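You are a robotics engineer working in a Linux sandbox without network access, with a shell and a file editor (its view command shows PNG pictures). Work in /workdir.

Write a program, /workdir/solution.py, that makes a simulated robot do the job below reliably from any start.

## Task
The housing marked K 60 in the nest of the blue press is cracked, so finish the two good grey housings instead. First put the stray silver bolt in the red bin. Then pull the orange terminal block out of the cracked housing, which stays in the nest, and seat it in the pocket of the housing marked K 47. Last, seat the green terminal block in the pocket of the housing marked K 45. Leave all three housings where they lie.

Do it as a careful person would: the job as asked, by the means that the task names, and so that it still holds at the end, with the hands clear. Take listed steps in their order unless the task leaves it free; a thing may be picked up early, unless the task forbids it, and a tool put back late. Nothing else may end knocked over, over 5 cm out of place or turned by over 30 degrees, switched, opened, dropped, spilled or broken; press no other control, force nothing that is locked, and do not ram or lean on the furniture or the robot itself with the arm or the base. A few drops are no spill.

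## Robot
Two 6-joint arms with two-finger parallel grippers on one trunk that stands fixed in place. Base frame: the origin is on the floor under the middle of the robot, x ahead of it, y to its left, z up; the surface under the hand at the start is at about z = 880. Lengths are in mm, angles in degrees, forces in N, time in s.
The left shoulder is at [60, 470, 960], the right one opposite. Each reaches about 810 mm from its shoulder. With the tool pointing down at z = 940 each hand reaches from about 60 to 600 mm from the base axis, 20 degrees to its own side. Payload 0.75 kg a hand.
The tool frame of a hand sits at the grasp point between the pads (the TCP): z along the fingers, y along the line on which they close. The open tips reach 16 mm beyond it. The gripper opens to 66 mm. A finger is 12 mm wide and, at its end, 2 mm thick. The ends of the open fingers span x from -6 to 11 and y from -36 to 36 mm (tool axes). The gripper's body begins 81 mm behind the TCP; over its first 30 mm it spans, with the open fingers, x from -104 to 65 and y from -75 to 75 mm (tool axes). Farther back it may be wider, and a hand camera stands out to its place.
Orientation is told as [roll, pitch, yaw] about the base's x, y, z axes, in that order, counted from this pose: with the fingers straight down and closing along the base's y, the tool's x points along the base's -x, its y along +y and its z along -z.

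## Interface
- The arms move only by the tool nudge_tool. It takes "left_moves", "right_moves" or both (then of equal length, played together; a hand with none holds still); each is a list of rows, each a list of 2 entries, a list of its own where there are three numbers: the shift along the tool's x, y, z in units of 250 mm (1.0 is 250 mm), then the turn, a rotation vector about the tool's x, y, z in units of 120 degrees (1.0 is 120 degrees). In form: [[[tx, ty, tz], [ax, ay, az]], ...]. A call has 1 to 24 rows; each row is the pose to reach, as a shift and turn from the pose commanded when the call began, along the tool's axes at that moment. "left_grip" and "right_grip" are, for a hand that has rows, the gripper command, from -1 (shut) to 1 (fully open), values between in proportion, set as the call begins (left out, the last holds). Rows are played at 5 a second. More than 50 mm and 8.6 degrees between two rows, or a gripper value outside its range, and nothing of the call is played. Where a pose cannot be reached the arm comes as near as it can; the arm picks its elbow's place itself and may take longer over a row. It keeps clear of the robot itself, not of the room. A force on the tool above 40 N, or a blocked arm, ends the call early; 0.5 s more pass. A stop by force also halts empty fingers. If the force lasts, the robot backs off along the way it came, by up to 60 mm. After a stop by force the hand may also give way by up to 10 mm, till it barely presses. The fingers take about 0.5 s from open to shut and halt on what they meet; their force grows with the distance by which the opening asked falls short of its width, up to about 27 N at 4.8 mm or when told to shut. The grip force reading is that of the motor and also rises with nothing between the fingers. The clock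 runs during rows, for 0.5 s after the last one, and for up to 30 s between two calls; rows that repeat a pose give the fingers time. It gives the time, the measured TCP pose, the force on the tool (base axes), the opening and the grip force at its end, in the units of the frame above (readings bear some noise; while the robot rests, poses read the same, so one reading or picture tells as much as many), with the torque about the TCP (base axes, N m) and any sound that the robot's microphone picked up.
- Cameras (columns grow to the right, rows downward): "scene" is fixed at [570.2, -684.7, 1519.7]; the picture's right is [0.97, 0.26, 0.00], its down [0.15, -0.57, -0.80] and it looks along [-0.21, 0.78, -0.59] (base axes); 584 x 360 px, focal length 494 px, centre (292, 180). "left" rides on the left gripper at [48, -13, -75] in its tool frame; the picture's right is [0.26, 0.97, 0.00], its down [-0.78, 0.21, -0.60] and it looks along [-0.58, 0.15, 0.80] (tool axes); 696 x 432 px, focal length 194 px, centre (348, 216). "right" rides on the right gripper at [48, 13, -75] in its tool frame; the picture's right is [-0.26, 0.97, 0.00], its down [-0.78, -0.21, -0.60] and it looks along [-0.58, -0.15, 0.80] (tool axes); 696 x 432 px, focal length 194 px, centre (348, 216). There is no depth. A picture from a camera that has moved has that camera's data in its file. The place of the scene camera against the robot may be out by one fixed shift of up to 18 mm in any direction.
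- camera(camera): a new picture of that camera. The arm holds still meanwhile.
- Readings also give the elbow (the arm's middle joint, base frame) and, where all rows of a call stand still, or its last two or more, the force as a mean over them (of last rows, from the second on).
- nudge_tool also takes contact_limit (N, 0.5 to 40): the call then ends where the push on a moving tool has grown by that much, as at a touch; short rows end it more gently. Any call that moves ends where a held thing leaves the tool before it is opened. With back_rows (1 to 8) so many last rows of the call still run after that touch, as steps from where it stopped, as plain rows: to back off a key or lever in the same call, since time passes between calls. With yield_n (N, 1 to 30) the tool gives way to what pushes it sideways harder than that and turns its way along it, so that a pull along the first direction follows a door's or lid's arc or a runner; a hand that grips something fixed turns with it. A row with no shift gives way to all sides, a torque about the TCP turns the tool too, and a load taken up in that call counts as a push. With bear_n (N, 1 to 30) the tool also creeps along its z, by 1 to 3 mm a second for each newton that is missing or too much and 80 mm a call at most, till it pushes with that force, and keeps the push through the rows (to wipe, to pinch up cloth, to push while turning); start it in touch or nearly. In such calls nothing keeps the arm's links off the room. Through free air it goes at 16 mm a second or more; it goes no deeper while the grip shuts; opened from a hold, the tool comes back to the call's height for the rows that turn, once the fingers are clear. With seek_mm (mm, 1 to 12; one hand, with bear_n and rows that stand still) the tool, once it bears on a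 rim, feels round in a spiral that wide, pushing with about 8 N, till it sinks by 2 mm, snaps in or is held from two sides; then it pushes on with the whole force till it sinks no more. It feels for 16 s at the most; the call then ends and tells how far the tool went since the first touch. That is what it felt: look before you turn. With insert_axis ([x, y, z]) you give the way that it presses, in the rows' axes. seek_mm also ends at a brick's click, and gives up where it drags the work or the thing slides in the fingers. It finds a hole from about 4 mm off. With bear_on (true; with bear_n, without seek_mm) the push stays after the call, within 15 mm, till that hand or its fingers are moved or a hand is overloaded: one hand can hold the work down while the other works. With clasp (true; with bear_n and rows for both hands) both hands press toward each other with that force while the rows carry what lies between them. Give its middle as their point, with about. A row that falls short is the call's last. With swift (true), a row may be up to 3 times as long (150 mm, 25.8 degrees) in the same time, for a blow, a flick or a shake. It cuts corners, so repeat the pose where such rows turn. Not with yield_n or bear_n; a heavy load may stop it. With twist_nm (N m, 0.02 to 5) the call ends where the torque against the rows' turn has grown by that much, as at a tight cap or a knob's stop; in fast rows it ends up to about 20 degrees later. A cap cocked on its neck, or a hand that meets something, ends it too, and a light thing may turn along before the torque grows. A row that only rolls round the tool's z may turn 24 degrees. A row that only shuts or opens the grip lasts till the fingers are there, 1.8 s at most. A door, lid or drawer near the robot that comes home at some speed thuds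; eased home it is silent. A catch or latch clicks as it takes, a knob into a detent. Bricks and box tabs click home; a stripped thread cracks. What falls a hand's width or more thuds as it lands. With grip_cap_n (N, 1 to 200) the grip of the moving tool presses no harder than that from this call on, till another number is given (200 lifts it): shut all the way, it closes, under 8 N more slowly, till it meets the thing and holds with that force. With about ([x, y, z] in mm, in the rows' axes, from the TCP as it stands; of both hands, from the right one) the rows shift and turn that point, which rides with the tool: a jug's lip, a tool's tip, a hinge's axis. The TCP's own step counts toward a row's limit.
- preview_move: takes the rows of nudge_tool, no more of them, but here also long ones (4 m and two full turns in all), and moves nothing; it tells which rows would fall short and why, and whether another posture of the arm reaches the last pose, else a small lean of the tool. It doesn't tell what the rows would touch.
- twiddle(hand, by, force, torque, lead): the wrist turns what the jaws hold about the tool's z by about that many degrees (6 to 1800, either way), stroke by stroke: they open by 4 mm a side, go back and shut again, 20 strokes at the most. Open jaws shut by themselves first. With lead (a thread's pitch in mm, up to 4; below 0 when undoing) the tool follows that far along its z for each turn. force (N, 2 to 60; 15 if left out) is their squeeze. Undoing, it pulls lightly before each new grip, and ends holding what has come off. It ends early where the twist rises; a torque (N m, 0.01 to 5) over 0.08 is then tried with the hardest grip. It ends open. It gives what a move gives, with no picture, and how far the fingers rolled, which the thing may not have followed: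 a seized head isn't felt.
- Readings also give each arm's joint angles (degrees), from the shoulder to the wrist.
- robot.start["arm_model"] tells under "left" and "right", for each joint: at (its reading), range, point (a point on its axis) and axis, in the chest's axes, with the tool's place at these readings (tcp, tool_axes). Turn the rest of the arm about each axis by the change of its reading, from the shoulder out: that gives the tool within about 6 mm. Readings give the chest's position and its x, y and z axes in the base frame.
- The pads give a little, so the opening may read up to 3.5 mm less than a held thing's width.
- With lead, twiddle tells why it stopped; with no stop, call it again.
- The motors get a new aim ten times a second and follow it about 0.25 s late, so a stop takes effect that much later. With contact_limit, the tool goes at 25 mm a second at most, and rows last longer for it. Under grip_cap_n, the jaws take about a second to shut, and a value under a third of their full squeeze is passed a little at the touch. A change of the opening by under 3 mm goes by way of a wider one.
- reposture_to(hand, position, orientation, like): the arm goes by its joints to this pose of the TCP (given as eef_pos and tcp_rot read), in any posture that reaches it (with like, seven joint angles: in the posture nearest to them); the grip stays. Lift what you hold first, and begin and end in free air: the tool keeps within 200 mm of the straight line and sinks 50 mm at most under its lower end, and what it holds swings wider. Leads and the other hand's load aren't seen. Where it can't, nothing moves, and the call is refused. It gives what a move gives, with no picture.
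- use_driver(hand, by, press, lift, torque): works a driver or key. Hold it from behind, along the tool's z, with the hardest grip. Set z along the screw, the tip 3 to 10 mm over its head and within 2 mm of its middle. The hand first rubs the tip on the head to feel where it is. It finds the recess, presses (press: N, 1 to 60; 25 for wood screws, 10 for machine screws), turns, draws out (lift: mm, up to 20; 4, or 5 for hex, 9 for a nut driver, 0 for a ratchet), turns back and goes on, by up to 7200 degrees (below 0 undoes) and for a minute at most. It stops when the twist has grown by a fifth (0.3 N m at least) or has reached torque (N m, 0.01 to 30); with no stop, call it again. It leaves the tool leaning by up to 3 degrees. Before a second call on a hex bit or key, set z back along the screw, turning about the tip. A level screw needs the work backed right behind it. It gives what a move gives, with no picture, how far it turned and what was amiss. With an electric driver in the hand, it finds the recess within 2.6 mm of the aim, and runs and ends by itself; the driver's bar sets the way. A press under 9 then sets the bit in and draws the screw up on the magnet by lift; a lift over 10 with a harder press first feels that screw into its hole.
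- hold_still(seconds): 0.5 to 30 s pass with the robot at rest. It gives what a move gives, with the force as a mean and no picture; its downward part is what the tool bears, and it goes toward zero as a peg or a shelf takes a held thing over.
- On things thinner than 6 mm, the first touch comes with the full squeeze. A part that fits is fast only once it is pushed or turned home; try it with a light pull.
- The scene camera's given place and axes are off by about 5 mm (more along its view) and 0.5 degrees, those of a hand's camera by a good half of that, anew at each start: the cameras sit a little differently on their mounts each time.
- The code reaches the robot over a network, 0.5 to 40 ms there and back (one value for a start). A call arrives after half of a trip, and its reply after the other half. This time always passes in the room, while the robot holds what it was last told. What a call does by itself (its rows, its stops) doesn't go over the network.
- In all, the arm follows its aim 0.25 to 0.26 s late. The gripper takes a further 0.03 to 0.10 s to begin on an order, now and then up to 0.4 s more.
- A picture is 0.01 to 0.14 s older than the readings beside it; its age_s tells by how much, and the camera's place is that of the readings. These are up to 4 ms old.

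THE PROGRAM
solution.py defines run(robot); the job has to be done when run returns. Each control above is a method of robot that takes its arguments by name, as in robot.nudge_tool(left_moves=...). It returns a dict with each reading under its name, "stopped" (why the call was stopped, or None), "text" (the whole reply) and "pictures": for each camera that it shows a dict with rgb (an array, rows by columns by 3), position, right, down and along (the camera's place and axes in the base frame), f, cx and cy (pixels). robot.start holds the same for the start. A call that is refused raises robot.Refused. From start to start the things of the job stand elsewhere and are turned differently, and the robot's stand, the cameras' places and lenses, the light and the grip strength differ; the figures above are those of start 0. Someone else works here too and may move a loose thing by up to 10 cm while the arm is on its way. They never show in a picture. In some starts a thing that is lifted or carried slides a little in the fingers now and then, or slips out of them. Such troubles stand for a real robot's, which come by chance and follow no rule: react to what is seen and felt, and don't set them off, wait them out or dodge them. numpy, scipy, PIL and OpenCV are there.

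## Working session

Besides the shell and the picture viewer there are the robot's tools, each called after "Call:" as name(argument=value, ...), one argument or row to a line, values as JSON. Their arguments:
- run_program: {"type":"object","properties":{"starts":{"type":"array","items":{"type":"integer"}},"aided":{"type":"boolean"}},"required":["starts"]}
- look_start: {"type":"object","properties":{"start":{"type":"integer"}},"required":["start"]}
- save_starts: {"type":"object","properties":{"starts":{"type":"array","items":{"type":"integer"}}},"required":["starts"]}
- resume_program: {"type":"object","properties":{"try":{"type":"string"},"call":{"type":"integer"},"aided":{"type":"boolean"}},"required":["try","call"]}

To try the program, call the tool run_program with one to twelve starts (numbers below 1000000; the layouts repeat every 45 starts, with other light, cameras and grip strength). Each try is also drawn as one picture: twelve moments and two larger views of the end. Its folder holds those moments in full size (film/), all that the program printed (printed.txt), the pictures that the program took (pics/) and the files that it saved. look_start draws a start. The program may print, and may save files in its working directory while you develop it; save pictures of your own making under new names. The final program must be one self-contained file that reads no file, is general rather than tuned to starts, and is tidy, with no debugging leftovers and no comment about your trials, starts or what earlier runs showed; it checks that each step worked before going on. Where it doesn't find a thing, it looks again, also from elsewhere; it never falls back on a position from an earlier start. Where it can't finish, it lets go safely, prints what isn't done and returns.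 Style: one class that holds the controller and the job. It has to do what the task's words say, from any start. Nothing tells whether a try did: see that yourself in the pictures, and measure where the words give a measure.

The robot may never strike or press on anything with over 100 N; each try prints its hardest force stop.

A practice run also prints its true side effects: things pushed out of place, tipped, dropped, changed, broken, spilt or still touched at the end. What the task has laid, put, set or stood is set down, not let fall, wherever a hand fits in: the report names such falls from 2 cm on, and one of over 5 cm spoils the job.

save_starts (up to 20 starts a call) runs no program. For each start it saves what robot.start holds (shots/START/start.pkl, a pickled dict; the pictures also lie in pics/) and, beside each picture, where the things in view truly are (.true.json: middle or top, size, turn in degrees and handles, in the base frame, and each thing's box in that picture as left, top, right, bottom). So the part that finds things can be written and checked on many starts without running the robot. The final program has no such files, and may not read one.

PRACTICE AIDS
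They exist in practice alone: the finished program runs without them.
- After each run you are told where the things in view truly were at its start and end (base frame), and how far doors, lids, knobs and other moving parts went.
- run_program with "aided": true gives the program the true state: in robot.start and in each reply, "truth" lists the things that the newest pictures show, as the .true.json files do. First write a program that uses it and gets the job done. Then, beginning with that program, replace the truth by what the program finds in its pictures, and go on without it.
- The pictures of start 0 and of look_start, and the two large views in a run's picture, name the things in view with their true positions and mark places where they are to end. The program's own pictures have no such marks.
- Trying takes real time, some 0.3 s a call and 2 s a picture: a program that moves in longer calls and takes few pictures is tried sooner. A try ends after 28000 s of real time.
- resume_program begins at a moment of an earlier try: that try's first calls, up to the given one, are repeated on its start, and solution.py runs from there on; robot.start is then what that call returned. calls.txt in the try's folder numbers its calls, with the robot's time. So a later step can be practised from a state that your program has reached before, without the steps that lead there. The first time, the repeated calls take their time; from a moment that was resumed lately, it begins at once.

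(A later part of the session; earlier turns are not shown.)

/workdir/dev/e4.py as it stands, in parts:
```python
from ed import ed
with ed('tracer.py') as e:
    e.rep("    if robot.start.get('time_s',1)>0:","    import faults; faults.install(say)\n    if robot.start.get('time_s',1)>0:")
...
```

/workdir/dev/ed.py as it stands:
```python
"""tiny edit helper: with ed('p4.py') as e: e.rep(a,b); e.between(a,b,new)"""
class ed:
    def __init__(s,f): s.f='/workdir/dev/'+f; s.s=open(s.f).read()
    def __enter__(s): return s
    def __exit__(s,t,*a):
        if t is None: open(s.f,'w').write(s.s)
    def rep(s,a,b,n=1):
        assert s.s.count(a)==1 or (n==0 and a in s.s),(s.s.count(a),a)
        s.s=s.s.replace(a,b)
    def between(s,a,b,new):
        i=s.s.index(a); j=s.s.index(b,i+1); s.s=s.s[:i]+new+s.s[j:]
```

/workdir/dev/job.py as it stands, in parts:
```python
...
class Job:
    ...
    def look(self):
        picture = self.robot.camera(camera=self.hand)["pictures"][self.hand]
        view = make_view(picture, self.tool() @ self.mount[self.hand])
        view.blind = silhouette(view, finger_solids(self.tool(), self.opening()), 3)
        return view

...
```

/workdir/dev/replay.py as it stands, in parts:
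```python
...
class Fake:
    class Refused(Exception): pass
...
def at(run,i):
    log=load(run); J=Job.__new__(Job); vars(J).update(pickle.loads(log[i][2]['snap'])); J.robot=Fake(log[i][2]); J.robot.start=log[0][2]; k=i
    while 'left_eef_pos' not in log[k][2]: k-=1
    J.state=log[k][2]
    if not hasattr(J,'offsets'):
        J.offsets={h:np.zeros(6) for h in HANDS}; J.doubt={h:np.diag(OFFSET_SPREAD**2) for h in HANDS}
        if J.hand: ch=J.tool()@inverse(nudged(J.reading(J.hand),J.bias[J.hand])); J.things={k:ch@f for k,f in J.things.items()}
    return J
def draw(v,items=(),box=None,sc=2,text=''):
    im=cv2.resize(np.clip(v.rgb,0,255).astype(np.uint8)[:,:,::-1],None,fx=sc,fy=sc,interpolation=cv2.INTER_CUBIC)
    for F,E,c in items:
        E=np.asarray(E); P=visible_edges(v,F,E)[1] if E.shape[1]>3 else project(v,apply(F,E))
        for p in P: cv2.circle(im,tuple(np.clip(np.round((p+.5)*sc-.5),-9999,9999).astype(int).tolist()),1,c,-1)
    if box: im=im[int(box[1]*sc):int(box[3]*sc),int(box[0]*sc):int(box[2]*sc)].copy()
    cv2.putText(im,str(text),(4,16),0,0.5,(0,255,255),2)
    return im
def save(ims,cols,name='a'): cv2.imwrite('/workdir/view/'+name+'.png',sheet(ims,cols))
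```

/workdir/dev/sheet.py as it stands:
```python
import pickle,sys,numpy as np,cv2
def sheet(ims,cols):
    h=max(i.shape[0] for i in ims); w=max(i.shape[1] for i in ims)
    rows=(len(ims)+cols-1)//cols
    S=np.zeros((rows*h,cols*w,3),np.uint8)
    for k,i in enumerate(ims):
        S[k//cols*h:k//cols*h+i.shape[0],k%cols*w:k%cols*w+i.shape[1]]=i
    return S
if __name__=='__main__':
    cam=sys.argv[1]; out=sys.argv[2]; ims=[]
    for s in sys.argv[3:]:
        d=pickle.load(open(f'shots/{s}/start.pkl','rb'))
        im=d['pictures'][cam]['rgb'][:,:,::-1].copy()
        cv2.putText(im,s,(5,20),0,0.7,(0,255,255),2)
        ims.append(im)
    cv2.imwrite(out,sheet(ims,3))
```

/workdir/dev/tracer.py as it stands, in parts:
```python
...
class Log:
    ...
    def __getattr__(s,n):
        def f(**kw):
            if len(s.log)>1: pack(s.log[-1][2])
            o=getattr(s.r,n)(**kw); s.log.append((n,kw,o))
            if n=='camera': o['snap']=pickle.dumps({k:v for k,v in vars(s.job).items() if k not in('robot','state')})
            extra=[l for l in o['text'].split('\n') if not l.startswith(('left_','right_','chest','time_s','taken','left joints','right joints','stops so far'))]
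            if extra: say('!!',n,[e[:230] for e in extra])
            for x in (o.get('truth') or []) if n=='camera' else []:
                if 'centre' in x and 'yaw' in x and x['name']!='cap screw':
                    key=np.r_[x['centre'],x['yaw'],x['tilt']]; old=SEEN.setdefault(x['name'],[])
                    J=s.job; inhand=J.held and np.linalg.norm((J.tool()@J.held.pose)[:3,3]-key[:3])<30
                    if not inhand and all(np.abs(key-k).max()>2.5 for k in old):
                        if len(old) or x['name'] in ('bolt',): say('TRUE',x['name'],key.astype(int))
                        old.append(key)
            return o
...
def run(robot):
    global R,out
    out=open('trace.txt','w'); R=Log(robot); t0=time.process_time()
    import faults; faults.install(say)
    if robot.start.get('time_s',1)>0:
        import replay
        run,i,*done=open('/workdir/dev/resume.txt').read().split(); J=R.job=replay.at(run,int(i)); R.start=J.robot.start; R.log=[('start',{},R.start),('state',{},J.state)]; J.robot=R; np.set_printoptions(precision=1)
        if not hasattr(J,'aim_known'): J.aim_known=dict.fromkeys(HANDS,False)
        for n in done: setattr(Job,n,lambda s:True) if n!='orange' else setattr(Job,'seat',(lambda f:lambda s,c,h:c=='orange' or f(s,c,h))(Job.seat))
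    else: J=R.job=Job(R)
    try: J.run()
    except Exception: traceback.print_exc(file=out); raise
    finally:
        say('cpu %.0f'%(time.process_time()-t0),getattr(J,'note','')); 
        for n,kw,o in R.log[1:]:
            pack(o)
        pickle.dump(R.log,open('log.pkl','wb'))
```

Call:
run_program(
  starts=[138,145,154,160,144,140,142,157],
  aided=true,
)

```text
start 138: the program ran to its end; ended at 238 s after 157 calls; force stops 0; side effects: none; picture: runs/029_start138/film.png
truly, at the start (base frame, mm): bolt middle [424.0, -160.0, 899.0], turned -118.0 degrees; red reject bin middle [341.0, -28.0, 920.0], turned 90.0 degrees; terminal block middle [658.0, -28.0, 931.0], turned -90.0 degrees; K 47 pocket top [418.0, -209.0, 888.0], turned -90.0 degrees; terminal block middle [566.0, 210.0, 893.0], turned -87.0 degrees; K 45 pocket top [377.0, 200.0, 888.0], turned 131.0 degrees; switch housing middle [354.0, 209.0, 892.0], turned 131.0 degrees; switch housing middle [430.0, -231.0, 892.0], turned -90.0 degrees; press lever middle [679.0, -32.0, 1196.0], turned to -0.0 degrees (shut 0.0, open 70.0); press ram middle [684.0, -77.0, 1074.0], slid to -0.0 (shut -1.0, open 52.0)
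truly, at the end (base frame, mm): bolt middle [342.0, -29.0, 892.0], turned -117.0 degrees; red reject bin middle [341.0, -28.0, 920.0], turned 90.0 degrees; terminal block middle [420.0, -209.0, 901.0], turned -90.0 degrees; K 47 pocket top [419.0, -209.0, 888.0], turned -90.0 degrees; terminal block middle [566.0, 210.0, 893.0], turned -87.0 degrees; K 45 pocket top [377.0, 200.0, 888.0], turned 131.0 degrees; test fixture clamp middle [638.0, -513.0, 1064.0], turned to 0.0 degrees (shut 90.0, open 0.0); test fixture clamp spindle middle [638.0, -498.0, 1044.0], slid to 0.0 (shut 0.0, open 8.0); switch housing middle [354.0, 209.0, 892.0], turned 131.0 degrees; switch housing middle [431.0, -231.0, 892.0], turned -90.0 degrees; test fixture tilting table middle [693.0, -487.0, 1010.0], turned to 0.0 degrees (shut 0.0, open 65.0)
truly, parts that move: press lever turns from 0 (shut) to 70 (open) degrees: -0 at the start, -0 to -0 on the way, -0 at the end; press ram slides from -1 (shut) to 52 (open) mm: -0 at the start, -0 to -0 on the way, -0 at the end; test fixture tilting table turns from 0 (shut) to 65 (open) degrees: 0 at the start, 0 to 0 on the way, 0 at the end; marking die slides from 0 (shut) to 11 (open) mm: -0 at the start, -0 to -0 on the way, -0 at the end; test fixture clamp spindle slides from 0 (shut) to 8 (open) mm: 0 at the start, 0 to 0 on the way, 0 at the end; test fixture clamp turns from 90 (shut) to 0 (open) degrees: 0 at the start, 0 to 0 on the way, 0 at the end
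Setback: orange: slipped out of the fingers
Setback: orange: not where it was
The job is done.

start 145: the program ran to its end; ended at 395 s after 239 calls; force stops 0; side effects: none; picture: runs/029_start145/film.png
truly, at the start (base frame, mm): bolt middle [424.0, -160.0, 899.0], turned -118.0 degrees; red reject bin middle [306.0, -37.0, 920.0], turned -168.0 degrees; terminal block middle [658.0, -28.0, 931.0], turned -90.0 degrees; K 47 pocket top [418.0, -209.0, 888.0], turned -90.0 degrees; terminal block middle [622.0, 104.0, 893.0], turned -96.0 degrees; K 45 pocket top [380.0, 237.0, 888.0], turned 48.0 degrees; switch housing middle [386.0, 261.0, 892.0], turned 48.0 degrees; switch housing middle [430.0, -231.0, 892.0], turned -90.0 degrees; press lever middle [679.0, -32.0, 1196.0], turned to -0.0 degrees (shut 0.0, open 70.0); press ram middle [684.0, -77.0, 1074.0], slid to -0.0 (shut -1.0, open 52.0); marking die middle [684.0, -77.0, 987.0], slid to -0.0 (shut 0.0, open 11.0)
truly, at the end (base frame, mm): bolt middle [315.0, -34.0, 893.0], turned -171.0 degrees; red reject bin middle [309.0, -38.0, 920.0], turned -169.0 degrees; terminal block middle [422.0, -208.0, 901.0], turned -90.0 degrees; K 47 pocket top [421.0, -207.0, 888.0], turned -91.0 degrees; terminal block middle [622.0, 104.0, 893.0], turned -96.0 degrees; K 45 pocket top [380.0, 237.0, 888.0], turned 48.0 degrees; switch housing middle [386.0, 261.0, 892.0], turned 48.0 degrees; test fixture clamp middle [638.0, -513.0, 1064.0], turned to 0.0 degrees (shut 90.0, open 0.0); switch housing middle [433.0, -229.0, 892.0], turned -91.0 degrees; test fixture tilting table middle [693.0, -487.0, 1010.0], turned to 0.0 degrees (shut 0.0, open 65.0)
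truly, parts that move: press lever turns from 0 (shut) to 70 (open) degrees: -0 at the start, -0 to -0 on the way, -0 at the end; press ram slides from -1 (shut) to 52 (open) mm: -0 at the start, -0 to -0 on the way, -0 at the end; marking die slides from 0 (shut) to 11 (open) mm: -0 at the start, -0 to -0 on the way, -0 at the end; test fixture clamp turns from 90 (shut) to 0 (open) degrees: 0 at the start, 0 to 0 on the way, 0 at the end; test fixture tilting table turns from 0 (shut) to 65 (open) degrees: 0 at the start, 0 to 0 on the way, 0 at the end; test fixture clamp spindle slides from 0 (shut) to 8 (open) mm: 0 at the start, 0 to 0 on the way, 0 at the end; test fixture clamp pad slides from 0 (shut) to 3 (open) mm: -0 at the start, -0 to -0 on the way, -0 at the end
Setback: bolt: slipped out of the fingers
Setback: orange: slipped out of the fingers
Setback: orange: no hand can get a grip
Setback: orange: no hand can get a grip
Setback: orange: no hand can get a grip
Setback: orange: no hand can get a grip
Setback: orange: no hand can get a grip
The job is done.

start 154: the program ran to its end; ended at 719 s after 306 calls; force stops 0; side effects: none; picture: runs/029_start154/film.png
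truly, at the start (base frame, mm): bolt middle [424.0, -160.0, 899.0], turned -118.0 degrees; red reject bin middle [306.0, -22.0, 920.0], turned 90.0 degrees; terminal block middle [658.0, -28.0, 931.0], turned -90.0 degrees; K 47 pocket top [418.0, -209.0, 888.0], turned -90.0 degrees; terminal block middle [656.0, 175.0, 893.0], turned 84.0 degrees; K 45 pocket top [346.0, 259.0, 888.0], turned 21.0 degrees; switch housing middle [362.0, 278.0, 892.0], turned 21.0 degrees; switch housing middle [430.0, -231.0, 892.0], turned -90.0 degrees; press lever middle [679.0, -32.0, 1196.0], turned to -0.0 degrees (shut 0.0, open 70.0); press ram middle [684.0, -77.0, 1074.0], slid to -0.0 (shut -1.0, open 52.0)
truly, at the end (base frame, mm): bolt middle [308.0, -38.0, 892.0], turned -88.0 degrees; red reject bin middle [306.0, -22.0, 920.0], turned 90.0 degrees; terminal block middle [657.0, -27.0, 937.0], turned -89.0 degrees; K 47 pocket top [418.0, -209.0, 888.0], turned -90.0 degrees; terminal block middle [656.0, 175.0, 893.0], turned 84.0 degrees; K 45 pocket top [346.0, 259.0, 888.0], turned 21.0 degrees; switch housing middle [362.0, 278.0, 892.0], turned 21.0 degrees; test fixture clamp middle [638.0, -513.0, 1064.0], turned to 0.0 degrees (shut 90.0, open 0.0); switch housing middle [430.0, -231.0, 892.0], turned -90.0 degrees; test fixture tilting table middle [693.0, -487.0, 1010.0], turned to 0.0 degrees (shut 0.0, open 65.0)
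truly, parts that move: press lever turns from 0 (shut) to 70 (open) degrees: -0 at the start, -0 to -0 on the way, -0 at the end; press ram slides from -1 (shut) to 52 (open) mm: -0 at the start, -0 to -0 on the way, -0 at the end; test fixture clamp turns from 90 (shut) to 0 (open) degrees: 0 at the start, 0 to 0 on the way, 0 at the end; test fixture tilting table turns from 0 (shut) to 65 (open) degrees: 0 at the start, 0 to 0 on the way, 0 at the end; marking die slides from 0 (shut) to 11 (open) mm: -0 at the start, -0 to -0 on the way, -0 at the end; test fixture clamp spindle slides from 0 (shut) to 8 (open) mm: 0 at the start, 0 to 0 on the way, 0 at the end; test fixture clamp pad slides from 0 (shut) to 3 (open) mm: -0 at the start, -0 to -0 on the way, -0 at the end
Setback: orange: slipped out of the fingers
Setback: orange: no hand can get a grip
Setback: orange: no hand can get a grip
Setback: orange: no hand can get a grip
Setback: orange: no hand can get a grip
Setback: orange: no hand can get a grip
Setback: orange: no hand can get a grip
Setback: the orange block is not to be seen
Setback: orange: no hand can get a grip
Setback: orange: no hand can get a grip
Setback: orange: no hand can get a grip
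Setback: the orange block is not to be seen
Not done: seating the orange block in K 47; seating the green block in K 45

start 160: the program ran to its end; ended at 737 s after 321 calls; force stops 0; side effects: none; picture: runs/029_start160/film.png
truly, at the start (base frame, mm): bolt middle [424.0, -160.0, 899.0], turned -118.0 degrees; red reject bin middle [317.0, -1.0, 920.0], turned -178.0 degrees; terminal block middle [658.0, -28.0, 931.0], turned -90.0 degrees; K 47 pocket top [418.0, -209.0, 888.0], turned -90.0 degrees; terminal block middle [535.0, 96.0, 893.0], turned 98.0 degrees; K 45 pocket top [306.0, 190.0, 888.0], turned -94.0 degrees; switch housing middle [317.0, 167.0, 892.0], turned -94.0 degrees; switch housing middle [430.0, -231.0, 892.0], turned -90.0 degrees; press lever middle [679.0, -32.0, 1196.0], turned to -0.0 degrees (shut 0.0, open 70.0); press ram middle [684.0, -77.0, 1074.0], slid to -0.0 (shut -1.0, open 52.0); marking die middle [684.0, -77.0, 987.0], slid to -0.0 (shut 0.0, open 11.0)
truly, at the end (base frame, mm): bolt middle [337.0, -3.0, 890.0], turned -176.0 degrees; red reject bin middle [317.0, -1.0, 920.0], turned -178.0 degrees; terminal block middle [768.0, 0.0, 923.0], turned -86.0 degrees; K 47 pocket top [418.0, -211.0, 888.0], turned -90.0 degrees; terminal block middle [535.0, 96.0, 893.0], turned 98.0 degrees; K 45 pocket top [306.0, 190.0, 888.0], turned -94.0 degrees; test fixture clamp middle [638.0, -513.0, 1064.0], turned to 0.0 degrees (shut 90.0, open 0.0); switch housing middle [431.0, -233.0, 892.0], turned -90.0 degrees; switch housing middle [317.0, 167.0, 892.0], turned -94.0 degrees; test fixture tilting table middle [693.0, -487.0, 1010.0], turned to 0.0 degrees (shut 0.0, open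 65.0)
truly, parts that move: press lever turns from 0 (shut) to 70 (open) degrees: -0 at the start, -0 to -0 on the way, -0 at the end; press ram slides from -1 (shut) to 52 (open) mm: -0 at the start, -0 to -0 on the way, -0 at the end; marking die slides from 0 (shut) to 11 (open) mm: -0 at the start, -0 to -0 on the way, -0 at the end; test fixture tilting table turns from 0 (shut) to 65 (open) degrees: 0 at the start, 0 to 0 on the way, 0 at the end; test fixture clamp turns from 90 (shut) to 0 (open) degrees: 0 at the start, 0 to 0 on the way, 0 at the end; test fixture clamp spindle slides from 0 (shut) to 8 (open) mm: 0 at the start, 0 to 0 on the way, 0 at the end
Setback: bolt: slipped out of the fingers
Setback: orange: slipped out of the fingers
Setback: the orange block is not to be seen
Setback: the orange block is not to be seen
Setback: the orange block is not to be seen
Not done: seating the orange block in K 47; seating the green block in K 45

start 144: the program ran to its end; ended at 394 s after 234 calls; force stops 0; side effects: none; picture: runs/029_start144/film.png
truly, at the start (base frame, mm): bolt middle [424.0, -60.0, 899.0], turned -118.0 degrees; red reject bin middle [326.0, 73.0, 920.0], turned 154.0 degrees; terminal block middle [658.0, 72.0, 931.0], turned -90.0 degrees; K 47 pocket top [418.0, -109.0, 888.0], turned -90.0 degrees; terminal block middle [590.0, 278.0, 893.0], turned -107.0 degrees; K 45 pocket top [409.0, 246.0, 888.0], turned 90.0 degrees; switch housing middle [397.0, 268.0, 892.0], turned 90.0 degrees; switch housing middle [430.0, -131.0, 892.0], turned -90.0 degrees; press lever middle [679.0, 68.0, 1196.0], turned to -0.0 degrees (shut 0.0, open 70.0); press ram middle [684.0, 23.0, 1074.0], slid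 to -0.0 (shut -1.0, open 52.0); cracked housing middle [670.0, 50.0, 922.0], turned -90.0 degrees
truly, at the end (base frame, mm): bolt middle [356.0, 56.0, 893.0], turned -140.0 degrees; red reject bin middle [339.0, 46.0, 920.0], turned 154.0 degrees; terminal block middle [418.0, -109.0, 901.0], turned -91.0 degrees; K 47 pocket top [418.0, -109.0, 888.0], turned -90.0 degrees; terminal block middle [590.0, 278.0, 893.0], turned -107.0 degrees; K 45 pocket top [409.0, 246.0, 888.0], turned 90.0 degrees; switch housing middle [397.0, 268.0, 892.0], turned 90.0 degrees; test fixture clamp middle [638.0, -413.0, 1064.0], turned to 0.0 degrees (shut 90.0, open 0.0); test fixture tilting table middle [693.0, -387.0, 1010.0], turned to 0.0 degrees (shut 0.0, open 65.0); switch housing middle [430.0, -131.0, 892.0], turned -90.0 degrees
truly, parts that move: press lever turns from 0 (shut) to 70 (open) degrees: -0 at the start, -0 to -0 on the way, -0 at the end; press ram slides from -1 (shut) to 52 (open) mm: -0 at the start, -0 to -0 on the way, -0 at the end; test fixture clamp turns from 90 (shut) to 0 (open) degrees: 0 at the start, 0 to 0 on the way, 0 at the end; test fixture tilting table turns from 0 (shut) to 65 (open) degrees: 0 at the start, 0 to 0 on the way, 0 at the end; marking die slides from 0 (shut) to 11 (open) mm: -0 at the start, -0 to -0 on the way, -0 at the end
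Setback: orange: slipped out of the fingers
Setback: orange: slipped out of the fingers
The job is done.

start 140: the program ran to its end; ended at 600 s after 283 calls; force stops 0; side effects: none; picture: runs/029_start140/film.png
truly, at the start (base frame, mm): bolt middle [424.0, -260.0, 899.0], turned -118.0 degrees; red reject bin middle [288.0, -84.0, 920.0], turned 90.0 degrees; terminal block middle [658.0, -128.0, 931.0], turned -90.0 degrees; K 47 pocket top [418.0, -309.0, 888.0], turned -90.0 degrees; terminal block middle [532.0, 0.0, 893.0], turned -26.0 degrees; K 45 pocket top [348.0, 114.0, 888.0], turned -174.0 degrees; switch housing middle [430.0, -331.0, 892.0], turned -90.0 degrees; press lever middle [679.0, -132.0, 1196.0], turned to -0.0 degrees (shut 0.0, open 70.0); press ram middle [684.0, -177.0, 1074.0], slid to -0.0 (shut -1.0, open 52.0); switch housing middle [327.0, 100.0, 892.0], turned -174.0 degrees
truly, at the end (base frame, mm): bolt middle [255.0, -73.0, 892.0], turned -100.0 degrees; red reject bin middle [254.0, -66.0, 920.0], turned 107.0 degrees; terminal block middle [419.0, -309.0, 901.0], turned -90.0 degrees; K 47 pocket top [418.0, -308.0, 888.0], turned -90.0 degrees; terminal block middle [532.0, 0.0, 893.0], turned -26.0 degrees; K 45 pocket top [348.0, 114.0, 888.0], turned -174.0 degrees; switch housing middle [430.0, -330.0, 892.0], turned -90.0 degrees; test fixture clamp middle [638.0, -613.0, 1064.0], turned to 0.0 degrees (shut 90.0, open 0.0); test fixture tilting table middle [693.0, -587.0, 1010.0], turned to 0.0 degrees (shut 0.0, open 65.0); switch housing middle [327.0, 100.0, 892.0], turned -174.0 degrees
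truly, parts that move: press lever turns from 0 (shut) to 70 (open) degrees: -0 at the start, -0 to -0 on the way, -0 at the end; press ram slides from -1 (shut) to 52 (open) mm: -0 at the start, -0 to -0 on the way, -0 at the end; test fixture clamp turns from 90 (shut) to 0 (open) degrees: 0 at the start, 0 to 0 on the way, 0 at the end; test fixture tilting table turns from 0 (shut) to 65 (open) degrees: 0 at the start, 0 to 0 on the way, 0 at the end; marking die slides from 0 (shut) to 11 (open) mm: -0 at the start, -0 to -0 on the way, -0 at the end
Setback: orange: slipped out of the fingers
Setback: orange: not where it was
Setback: orange: not where it was
Setback: orange: not where it was
Setback: orange: not where it was
Setback: orange: not where it was
Setback: orange: not where it was
Setback: orange: not where it was
Setback: orange: not where it was
Setback: orange: not where it was
Setback: orange: not where it was
Setback: orange: not where it was
Setback: orange: not where it was
The job is done.

start 142: the program ran to its end; ended at 661 s after 255 calls; force stops 0; side effects: none; picture: runs/029_start142/film.png
truly, at the start (base frame, mm): bolt middle [424.0, -210.0, 899.0], turned -118.0 degrees; red reject bin middle [382.0, -51.0, 920.0], turned 17.0 degrees; terminal block middle [658.0, -78.0, 931.0], turned -90.0 degrees; K 47 pocket top [418.0, -259.0, 888.0], turned -90.0 degrees; terminal block middle [532.0, 263.0, 893.0], turned -34.0 degrees; K 45 pocket top [423.0, 143.0, 888.0], turned 45.0 degrees; switch housing middle [430.0, 167.0, 892.0], turned 45.0 degrees; switch housing middle [430.0, -281.0, 892.0], turned -90.0 degrees; press lever middle [679.0, -82.0, 1196.0], turned to -0.0 degrees (shut 0.0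, open 70.0); press ram middle [684.0, -127.0, 1074.0], slid to -0.0 (shut -1.0, open 52.0)
truly, at the end (base frame, mm): bolt middle [424.0, -210.0, 899.0], turned -118.0 degrees; red reject bin middle [382.0, -51.0, 920.0], turned 17.0 degrees; terminal block middle [658.0, -78.0, 931.0], turned -90.0 degrees; K 47 pocket top [418.0, -259.0, 888.0], turned -90.0 degrees; terminal block middle [401.0, -86.0, 897.0], turned -172.0 degrees; K 45 pocket top [423.0, 143.0, 888.0], turned 45.0 degrees; switch housing middle [430.0, -281.0, 892.0], turned -90.0 degrees; test fixture clamp middle [638.0, -563.0, 1064.0], turned to 0.0 degrees (shut 90.0, open 0.0); switch housing middle [430.0, 167.0, 892.0], turned 45.0 degrees; test fixture tilting table middle [693.0, -537.0, 1010.0], turned to 0.0 degrees (shut 0.0, open 65.0)
truly, parts that move: press lever turns from 0 (shut) to 70 (open) degrees: -0 at the start, -0 to -0 on the way, -0 at the end; press ram slides from -1 (shut) to 52 (open) mm: -0 at the start, -0 to -0 on the way, -0 at the end; test fixture tilting table turns from 0 (shut) to 65 (open) degrees: 0 at the start, 0 to 0 on the way, 0 at the end; marking die slides from 0 (shut) to 11 (open) mm: -0 at the start, -0 to -0 on the way, -0 at the end; test fixture clamp turns from 90 (shut) to 0 (open) degrees: 0 at the start, 0 to 0 on the way, 0 at the end; test fixture clamp spindle slides from 0 (shut) to 8 (open) mm: 0 at the start, 0 to 0 on the way, 0 at the end
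Setback: green: slipped out of the fingers
Setback: green: not where it was
Setback: the green block is not to be seen
Setback: the green block is not to be seen
Not done: seating the green block in K 45

start 157: the program ran to its end; ended at 92 s after 48 calls; force stops 0; side effects: bolt bin bolt22 was dropped, not set down; bolt was let fall 12 cm into its place; picture: runs/029_start157/film.png
truly, at the start (base frame, mm): bolt middle [424.0, -210.0, 899.0], turned -118.0 degrees; red reject bin middle [412.0, -43.0, 920.0], turned -163.0 degrees; terminal block middle [658.0, -78.0, 931.0], turned -90.0 degrees; K 47 pocket top [418.0, -259.0, 888.0], turned -90.0 degrees; terminal block middle [563.0, 149.0, 893.0], turned -98.0 degrees; K 45 pocket top [420.0, 161.0, 888.0], turned 101.0 degrees; switch housing middle [404.0, 180.0, 892.0], turned 101.0 degrees; switch housing middle [430.0, -281.0, 892.0], turned -90.0 degrees; press lever middle [679.0, -82.0, 1196.0], turned to -0.0 degrees (shut 0.0, open 70.0); press ram middle [684.0, -127.0, 1074.0], slid to -0.0 (shut -1.0, open 52.0)
truly, at the end (base frame, mm): bolt middle [423.0, 4.0, 890.0], turned -134.0 degrees; red reject bin middle [414.0, -42.0, 920.0], turned -164.0 degrees; terminal block middle [658.0, -78.0, 931.0], turned -90.0 degrees; K 47 pocket top [418.0, -259.0, 888.0], turned -90.0 degrees; terminal block middle [563.0, 149.0, 893.0], turned -98.0 degrees; K 45 pocket top [420.0, 161.0, 888.0], turned 101.0 degrees; switch housing middle [430.0, -281.0, 892.0], turned -90.0 degrees; test fixture clamp middle [638.0, -563.0, 1064.0], turned to 0.0 degrees (shut 90.0, open 0.0); switch housing middle [404.0, 180.0, 892.0], turned 101.0 degrees; test fixture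 tilting table middle [693.0, -537.0, 1010.0], turned to 0.0 degrees (shut 0.0, open 65.0)
truly, parts that move: press lever turns from 0 (shut) to 70 (open) degrees: -0 at the start, -0 to -0 on the way, -0 at the end; press ram slides from -1 (shut) to 52 (open) mm: -0 at the start, -0 to -0 on the way, -0 at the end; test fixture tilting table turns from 0 (shut) to 65 (open) degrees: 0 at the start, 0 to 0 on the way, 0 at the end; marking die slides from 0 (shut) to 11 (open) mm: -0 at the start, -0 to -0 on the way, -0 at the end; test fixture clamp turns from 90 (shut) to 0 (open) degrees: 0 at the start, 0 to 0 on the way, 0 at the end
Setback: bolt: slipped out of the fingers
The job is done.
```

```bash
cd /workdir; for s in 154 145 160; do echo "== $s"; grep -A22 FAULT runs/029_start$s/trace.txt | grep -v "see_bin\|see_housing\|'bin')" | sed 's/  */ /g' | cut -c1-150; done; cat dev/t18.py; cat dev/replay.py
```

```text
== 154
 64 FAULT orange [666.1 -46.4 981.4]
 66 XX travel orange: slipped out of the fingers
 66 > seat orange K 47 t=106
 67 travel <587 -61 1008.4 y-150 t135> err [-0.8 -0.6 -2. ] q [40 48 45 -7 43 11]
 69 TRUE terminal block [657 -27 937 -89 35]
 69 see_nest True <664 -48 930.3 y-86 t2> [0.28 84 -8]
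 69 is_seated orange K 60 -> False
 70 travel <599 -72 1008.4 y-120 t135> err [ 0.1 -2. -0.2] q [ 31 52 37 30 53 -41]
 71 see_nest False <664 -48 930.3 y-86 t2> [0.33 98 -10]
 71 is_seated orange K 60 -> False
 71 > find_loose_block orange t=114
 71 > park t=114
 73 travel <313 -470 1126.1 y180 t180> err [ 0.4 -1.7 1.3] q [ 0 -8 86 4 101 -3]
 74 > park t=120
 75 travel <600 -106 1008.4 y-150 t135> err [-3.5 -1.7 -2.3] q [35 43 54 -1 38 5]
 76 find_block -> {pose=<672 -45 930.8 y-90 t23> share=0.74 count=52 marks=15.80 cover=0.87 score=1.88 sure=True}
 76 see_block True <672 -45 930.8 y-90 t23> [0.74 52 15]
 76 > pick orange (orange) t=125
 76 ranked_grasps ('orange',) {hand=left pose=<15 0 14.7 y180 t125> opening=40.60 cost=inf}
 76 XX pick orange: no hand can get a grip
 76 > seat orange K 47 t=125
 77 travel <582 -74 1008.4 y-135 t135> err [-0.6 -1.7 -2.2] q [ 35 44 51 15 40 -18]
== 145
109 FAULT orange [673.8 -33.5 971.7]
111 XX travel orange: slipped out of the fingers
111 > seat orange K 47 t=165
112 travel <590 -57 1008.4 y-135 t135> err [-2.7 -3.3 -4.7] q [ 36 49 44 10 46 -13]
114 TRUE terminal block [655 -27 941 -84 32]
114 see_nest True <672 -35 929.7 y-91 t0> [0.51 152 9]
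114 is_seated orange K 60 -> False
115 travel <582 -43 1008.4 y-165 t135> err [-0.6 -2.6 -2.6] q [ 45 54 34 -25 56 38]
116 see_nest True <671 -35 930.1 y-90 t0> [0.54 159 20]
116 is_seated orange K 60 -> False
116 > find_loose_block orange t=175
116 > park t=175
118 travel <313 -470 1126.1 y180 t180> err [-4. -1.1 0.2] q [ 1 -9 87 1 104 0]
119 > park t=181
121 travel <627 -75 1008.4 y-150 t135> err [ 1.5 -3.6 5.9] q [36 54 33 -5 50 7]
122 find_block -> {pose=<670 -32 939.7 y-83 t34> share=0.80 count=92 marks=32.40 cover=0.90 score=2.24 sure=True}
122 see_block True <670 -32 939.7 y-83 t34> [0.75 86 33]
122 > pick orange (orange) t=188
122 ranked_grasps ('orange',) {hand=left pose=<15 0 14.7 y180 t125> opening=40.60 cost=inf}
122 XX pick orange: no hand can get a grip
122 > seat orange K 47 t=188
123 travel <589 -57 1008.4 y-135 t135> err [ 0.3 -3.5 -2.9] q [ 36 49 44 10 45 -13]
== 160
 82 FAULT orange [633.6 -14.5 993.8]
 84 XX travel orange: slipped out of the fingers
 84 > seat orange K 47 t=141
 85 travel <560 -38 1008.4 y-135 t135> err [ 0.3 -1. -3.7] q [ 40 46 48 2 39 -10]
 87 TRUE terminal block [768 0 923 -86 90]
 87 see_nest True <643 -13 930.0 y-89 t0> [0.48 143 14]
 87 is_seated orange K 60 -> False
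 88 travel <551 -24 1008.4 y-165 t135> err [ 0.7 -0.2 2.6] q [ 49 52 37 -32 53 40]
 89 see_nest True <642 -13 930.1 y-89 t0> [0.53 158 25]
 89 is_seated orange K 60 -> False
 89 > find_loose_block orange t=149
 89 > park t=149
 91 travel <313 -470 1125.8 y180 t180> err [-0.6 -1.5 0.1] q [ 0 -8 86 -4 100 -3]
 92 > park t=156
 93 travel <495 -25 1010.4 y-135 t150> err [-1.3 0.3 1.1] q [46 47 41 -4 60 -2]
 94 see_block False <520 0 895.0 y0 t0> [0.09 10 -10]
 95 travel <494 -177 1011.0 y-150 t180> err [ 1.8 -0.4 -0.2] q [34 48 33 -3 96 1]
 96 see_block False <520 -160 895.0 y0 t0> [0.00 0 -15]
 97 travel <507 -210 1008.4 y-105 t135> err [-0.1 -2.2 -3.3] q [ 17 27 79 42 53 -82]
 98 see_block False <520 -160 895.0 y0 t0> [0.00 0 -22]
100 travel <475 -134 1008.4 y150 t135> err [ 0.1 -0.5 -0.1] q [ 54 41 56 -49 78 88]
from replay import *
import sys
ims=[]
for a in sys.argv[1:]:
    run,i=a.split(':'); J=at(run,int(i)); v=J.look(); it=[(J.things[h],HOUSING_EDGES,(0,255,255)) for h in HOUSINGS if level_gap(J.things[h],J.tool())<150]+[(J.things[NEST],np.vstack([NEST_EDGES,SEATED_EDGES]),(0,255,0))]
    if J.held: it.append((J.tool()@J.held.pose,BLOCK_EDGES,(255,0,255)))
    ims.append(draw(v,it,(140,20,560,420),1,a))
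save(ims,3)
"""J=at('014_start8',call) restores the Job as it was at a camera call; J.look() gives that view."""
from job import *
import job,pickle,functools,glob
from sheet import sheet
np.set_printoptions(suppress=True,linewidth=220,precision=2)
@functools.lru_cache(3)
def load(run): return pickle.load(open(glob.glob(f'/workdir/runs/{run}')[0]+'/log.pkl','rb'))
class Fake:
    class Refused(Exception): pass
    def __init__(s,o): s.o=o
    def camera(s,camera):
        return {'pictures':{k:{**p,'rgb':cv2.imdecode(p['rgb'],1)} for k,p in s.o['pictures'].items()}}
def cams(run,a=0,b=99999): return [i for i,e in enumerate(load(run)) if e[0]=='camera' and a<=i<=b and e[1]['camera']!='scene']
def at(run,i):
    log=load(run); J=Job.__new__(Job); vars(J).update(pickle.loads(log[i][2]['snap'])); J.robot=Fake(log[i][2]); J.robot.start=log[0][2]; k=i
    while 'left_eef_pos' not in log[k][2]: k-=1
    J.state=log[k][2]
    if not hasattr(J,'offsets'):
        J.offsets={h:np.zeros(6) for h in HANDS}; J.doubt={h:np.diag(OFFSET_SPREAD**2) for h in HANDS}
        if J.hand: ch=J.tool()@inverse(nudged(J.reading(J.hand),J.bias[J.hand])); J.things={k:ch@f for k,f in J.things.items()}
    return J
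def draw(v,items=(),box=None,sc=2,text=''):
    im=cv2.resize(np.clip(v.rgb,0,255).astype(np.uint8)[:,:,::-1],None,fx=sc,fy=sc,interpolation=cv2.INTER_CUBIC)
    for F,E,c in items:
        E=np.asarray(E); P=visible_edges(v,F,E)[1] if E.shape[1]>3 else project(v,apply(F,E))
        for p in P: cv2.circle(im,tuple(np.clip(np.round((p+.5)*sc-.5),-9999,9999).astype(int).tolist()),1,c,-1)
    if box: im=im[int(box[1]*sc):int(box[3]*sc),int(box[0]*sc):int(box[2]*sc)].copy()
    cv2.putText(im,str(text),(4,16),0,0.5,(0,255,255),2)
    return im
def save(ims,cols,name='a'): cv2.imwrite('/workdir/view/'+name+'.png',sheet(ims,cols))
```

```bash
cd /workdir/dev; cat > t42.py <<'E'
from replay import *
import sys
ims=[]
for a in sys.argv[1:]:
    run,i=a.split(':'); J=at(run,int(i)); v=J.look()
    ims.append(draw(v,[],(140,20,560,340),1,a))
save(ims,3)
E
grep -A30 FAULT ../runs/029_start142/trace.txt | grep -v "see_bin\|see_housing\|'bin')" | sed 's/  */ /g' | cut -c1-130 | head -24;  grep -A36 FAULT ../runs/029_start140/trace.txt | grep -v "see_bin\|see_housing\|'bin')" | sed 's/  */ /g' | cut -c1-130 | head -20
```

```text
 27 FAULT green [414.8 -36.7 998.9]
 29 XX travel green: slipped out of the fingers
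 29 > seat green K 45 t=58
 29 > find_loose_block green t=58
 29 > park t=58
 30 travel <313 470 1126.0 y180 t180> err [0.6 1.5 0.2] q [ 0 -8 86 -2 103 0]
 31 travel <399 -45 1011.2 y-135 t165> err [ 0.6 0.4 -1.9] q [52 39 50 -2 76 7]
 32 TRUE terminal block [ 401 -86 897 -172 90]
 32 find_block -> {pose=<406 -85 900.7 y11 t89> share=0.84 count=43 marks=0.00 cover=0.89 score=1.66 sure=True}
 32 see_block False <406 -85 900.7 y11 t89> [0.76 50 0]
 33 travel <430 -65 1010.4 y-60 t150> err [ 2. -1.1 -1. ] q [ 37 49 37 29 90 -81]
 34 find_block -> {pose=<396 -78 895.0 y19 t120> share=0.81 count=30 marks=0.00 cover=0.88 score=1.61 sure=True}
 34 see_block False <396 -78 895.0 y19 t120> [0.77 36 0]
 36 travel <359 -18 1008.4 y165 t135> err [-1.4 -0.1 -1.6] q [ 72 45 51 -45 83 91]
 37 find_block -> {pose=<387 -77 921.1 y134 t53> share=0.63 count=26 marks=0.00 cover=0.84 score=1.40 sure=True}
 37 see_block False <387 -77 921.1 y134 t53> [0.49 52 6]
 37 > park t=81
 39 travel <313 -470 1126.0 y180 t180> err [ 1.2 1. -0.2] q [ 0 -7 85 -1 102 0]
 40 > park t=90
 41 travel <399 -78 1011.0 y-135 t180> err [-0.7 -0.1 0.5] q [49 46 36 0 97 4]
 42 find_block -> {pose=<402 -83 900.7 y10 t98> share=0.96 count=48 marks=0.00 cover=0.89 score=1.77 sure=True}
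 42 see_block False <402 -83 900.7 y10 t98> [0.94 59 0]
 43 travel <416 -110 1010.4 y-60 t150> err [ 1.4 -2.3 -2.2] q [ 34 39 55 29 85 -88]
 44 find_block -> {pose=<397 -74 900.3 y-168 t50> share=0.92 count=35 marks=0.00 cover=0.87 score=1.71 sure=True}
 57 FAULT orange [290.2 -68.4 999.3]
 59 XX travel orange: slipped out of the fingers
 59 > seat orange K 47 t=99
 59 > find_loose_block orange t=99
 61 travel <279 -66 1011.0 y-120 t180> err [ 1. -0.4 -0.5] q [62 32 60 2 86 3]
 63 TRUE terminal block [220 -62 897 -75 180]
 63 find_block -> {pose=<222 -70 902.4 y-76 t174> share=0.61 count=72 marks=36.76 cover=0.98 score=2.12 sure=True}
 63 see_block True <222 -70 902.4 y-76 t174> [0.58 63 32]
 64 travel <223 -67 1011.0 y-105 t180> err [-0.2 -1.3 2.8] q [68 26 68 2 84 -6]
 65 see_block False <222 -70 895.0 y0 t0> [0.22 16 -3]
 66 travel <239 -70 1011.2 y-0 t165> err [ 1.6 -0.8 -0.7] q [ 60 32 61 15 92 -119]
 67 find_block -> {pose=<222 -69 902.7 y-77 t175> share=0.68 count=71 marks=19.16 cover=1.00 score=1.92 sure=True}
 67 see_block True <222 -69 902.7 y-77 t175> [0.63 66 17]
 67 > pick orange (orange) t=115
 67 ranked_grasps ('orange',) {hand=right pose=<0 -7 -19.9 y90 t15> opening=51.00 cost=17.00}
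 69 travel <245 -65 1002.0 y-167 t161> err [ 1. 0.3 -0.2] q [59 38 55 17 98 48]
 70 find_block -> {pose=<219 -66 902.6 y103 t166> share=0.65 count=73 marks=38.47 cover=0.94 score=2.15 sure=True}
 70 see_block True <219 -66 902.6 y103 t166> [0.74 63 21]
 70 ranked_grasps ('orange',) {hand=right pose=<-0 5 -21.8 y90 t30> opening=51.00 cost=16.33}
 72 travel <254 -72 1003.2 y22 t142> err [ 1.6 0.9 -1.3] q [ 51 42 54 34 103 -143]
```

```bash
cd /workdir/dev; python3 t42.py 029_start142:32 029_start142:34 029_start142:42 029_start140:63 029_start140:65 029_start154:76 029_start145:122 029_start160:87 029_start154:69; grep -B2 "XX" ../runs/029_start140/trace.txt | sed 's/  */ /g' | cut -c1-130 | sed -n 4,16p
```

```text
--
 73 find_block -> {pose=<239 -71 920.6 y-84 t30> share=0.80 count=8 marks=0.00 cover=1.00 score=1.80 sure=True}
 73 see_block False <239 -71 920.6 y-84 t30> [0.77 10 0]
 73 XX pick orange: not where it was
--
 78 find_block -> {pose=<218 -59 938.5 y20 t90> share=1.00 count=19 marks=0.00 cover=0.98 score=1.90 sure=True}
 78 see_block False <218 -59 938.5 y20 t90> [0.68 48 6]
 78 XX pick orange: not where it was
--
102 find_block -> {pose=<229 -58 933.1 y-72 t100> share=1.00 count=10 marks=0.00 cover=1.00 score=1.92 sure=True}
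102 see_block False <229 -58 933.1 y-72 t100> [0.75 15 0]
102 XX pick orange: not where it was
--Traceback (most recent call last):
  File "/workdir/dev/t42.py", line 5, in <module>
    run,i=a.split(':'); J=at(run,int(i)); v=J.look()
                          ~~^^^^^^^^^^^^
  File "/workdir/dev/replay.py", line 15, in at
    log=load(run); J=Job.__new__(Job); vars(J).update(pickle.loads(log[i][2]['snap'])); J.robot=Fake(log[i][2]); J.robot.start=log[0][2]; k=i
                                                      ~~~~~~~~~~~~^^^^^^^^^^^^^^^^^^^
AttributeError: Can't get attribute 'Refused' on <module '__main__' from '/workdir/dev/t42.py'>
```

View /workdir/view/a.png

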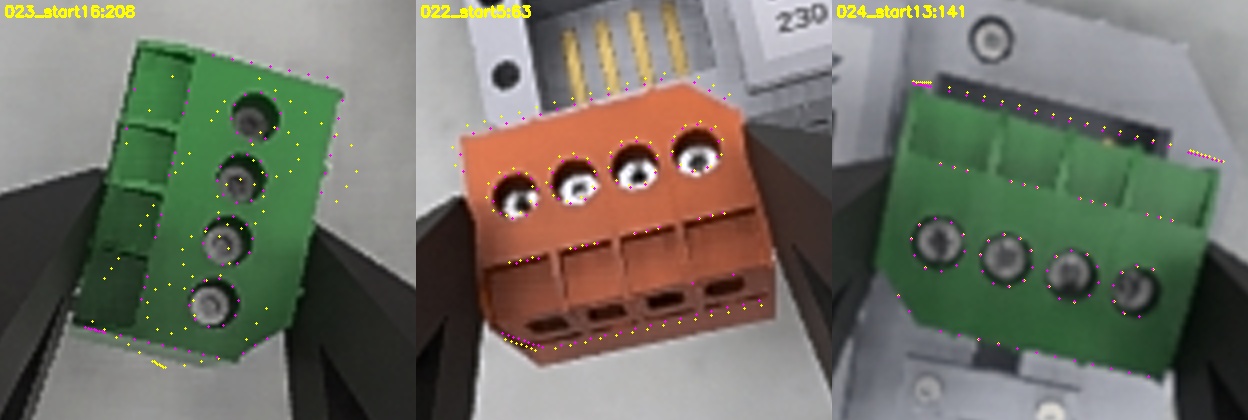

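```bash
cd /workdir/dev; sed -i "s/if k not in('robot','state')/if k not in('robot','state','setbacks')/" tracer.py; cat > e5.py <<'E'
from ed import ed
with ed('replay.py') as e:
    e.rep("class Fake:","import __main__\nclass Refused(Exception): pass\n__main__.Refused=Refused\nclass Fake:")
with ed('tracer.py') as e:
    e.rep("J.robot=R; np.set","J.robot=R; J.setbacks=(RuntimeError,ValueError,cv2.error,R.Refused); np.set")
E
PYTHONPATH=. python3 e5.py; python3 t42.py 029_start142:32 029_start142:34 029_start142:42 029_start140:63 029_start140:73 029_start154:76 029_start145:122 029_start160:87 029_start154:69
```

```text
(no output)
```

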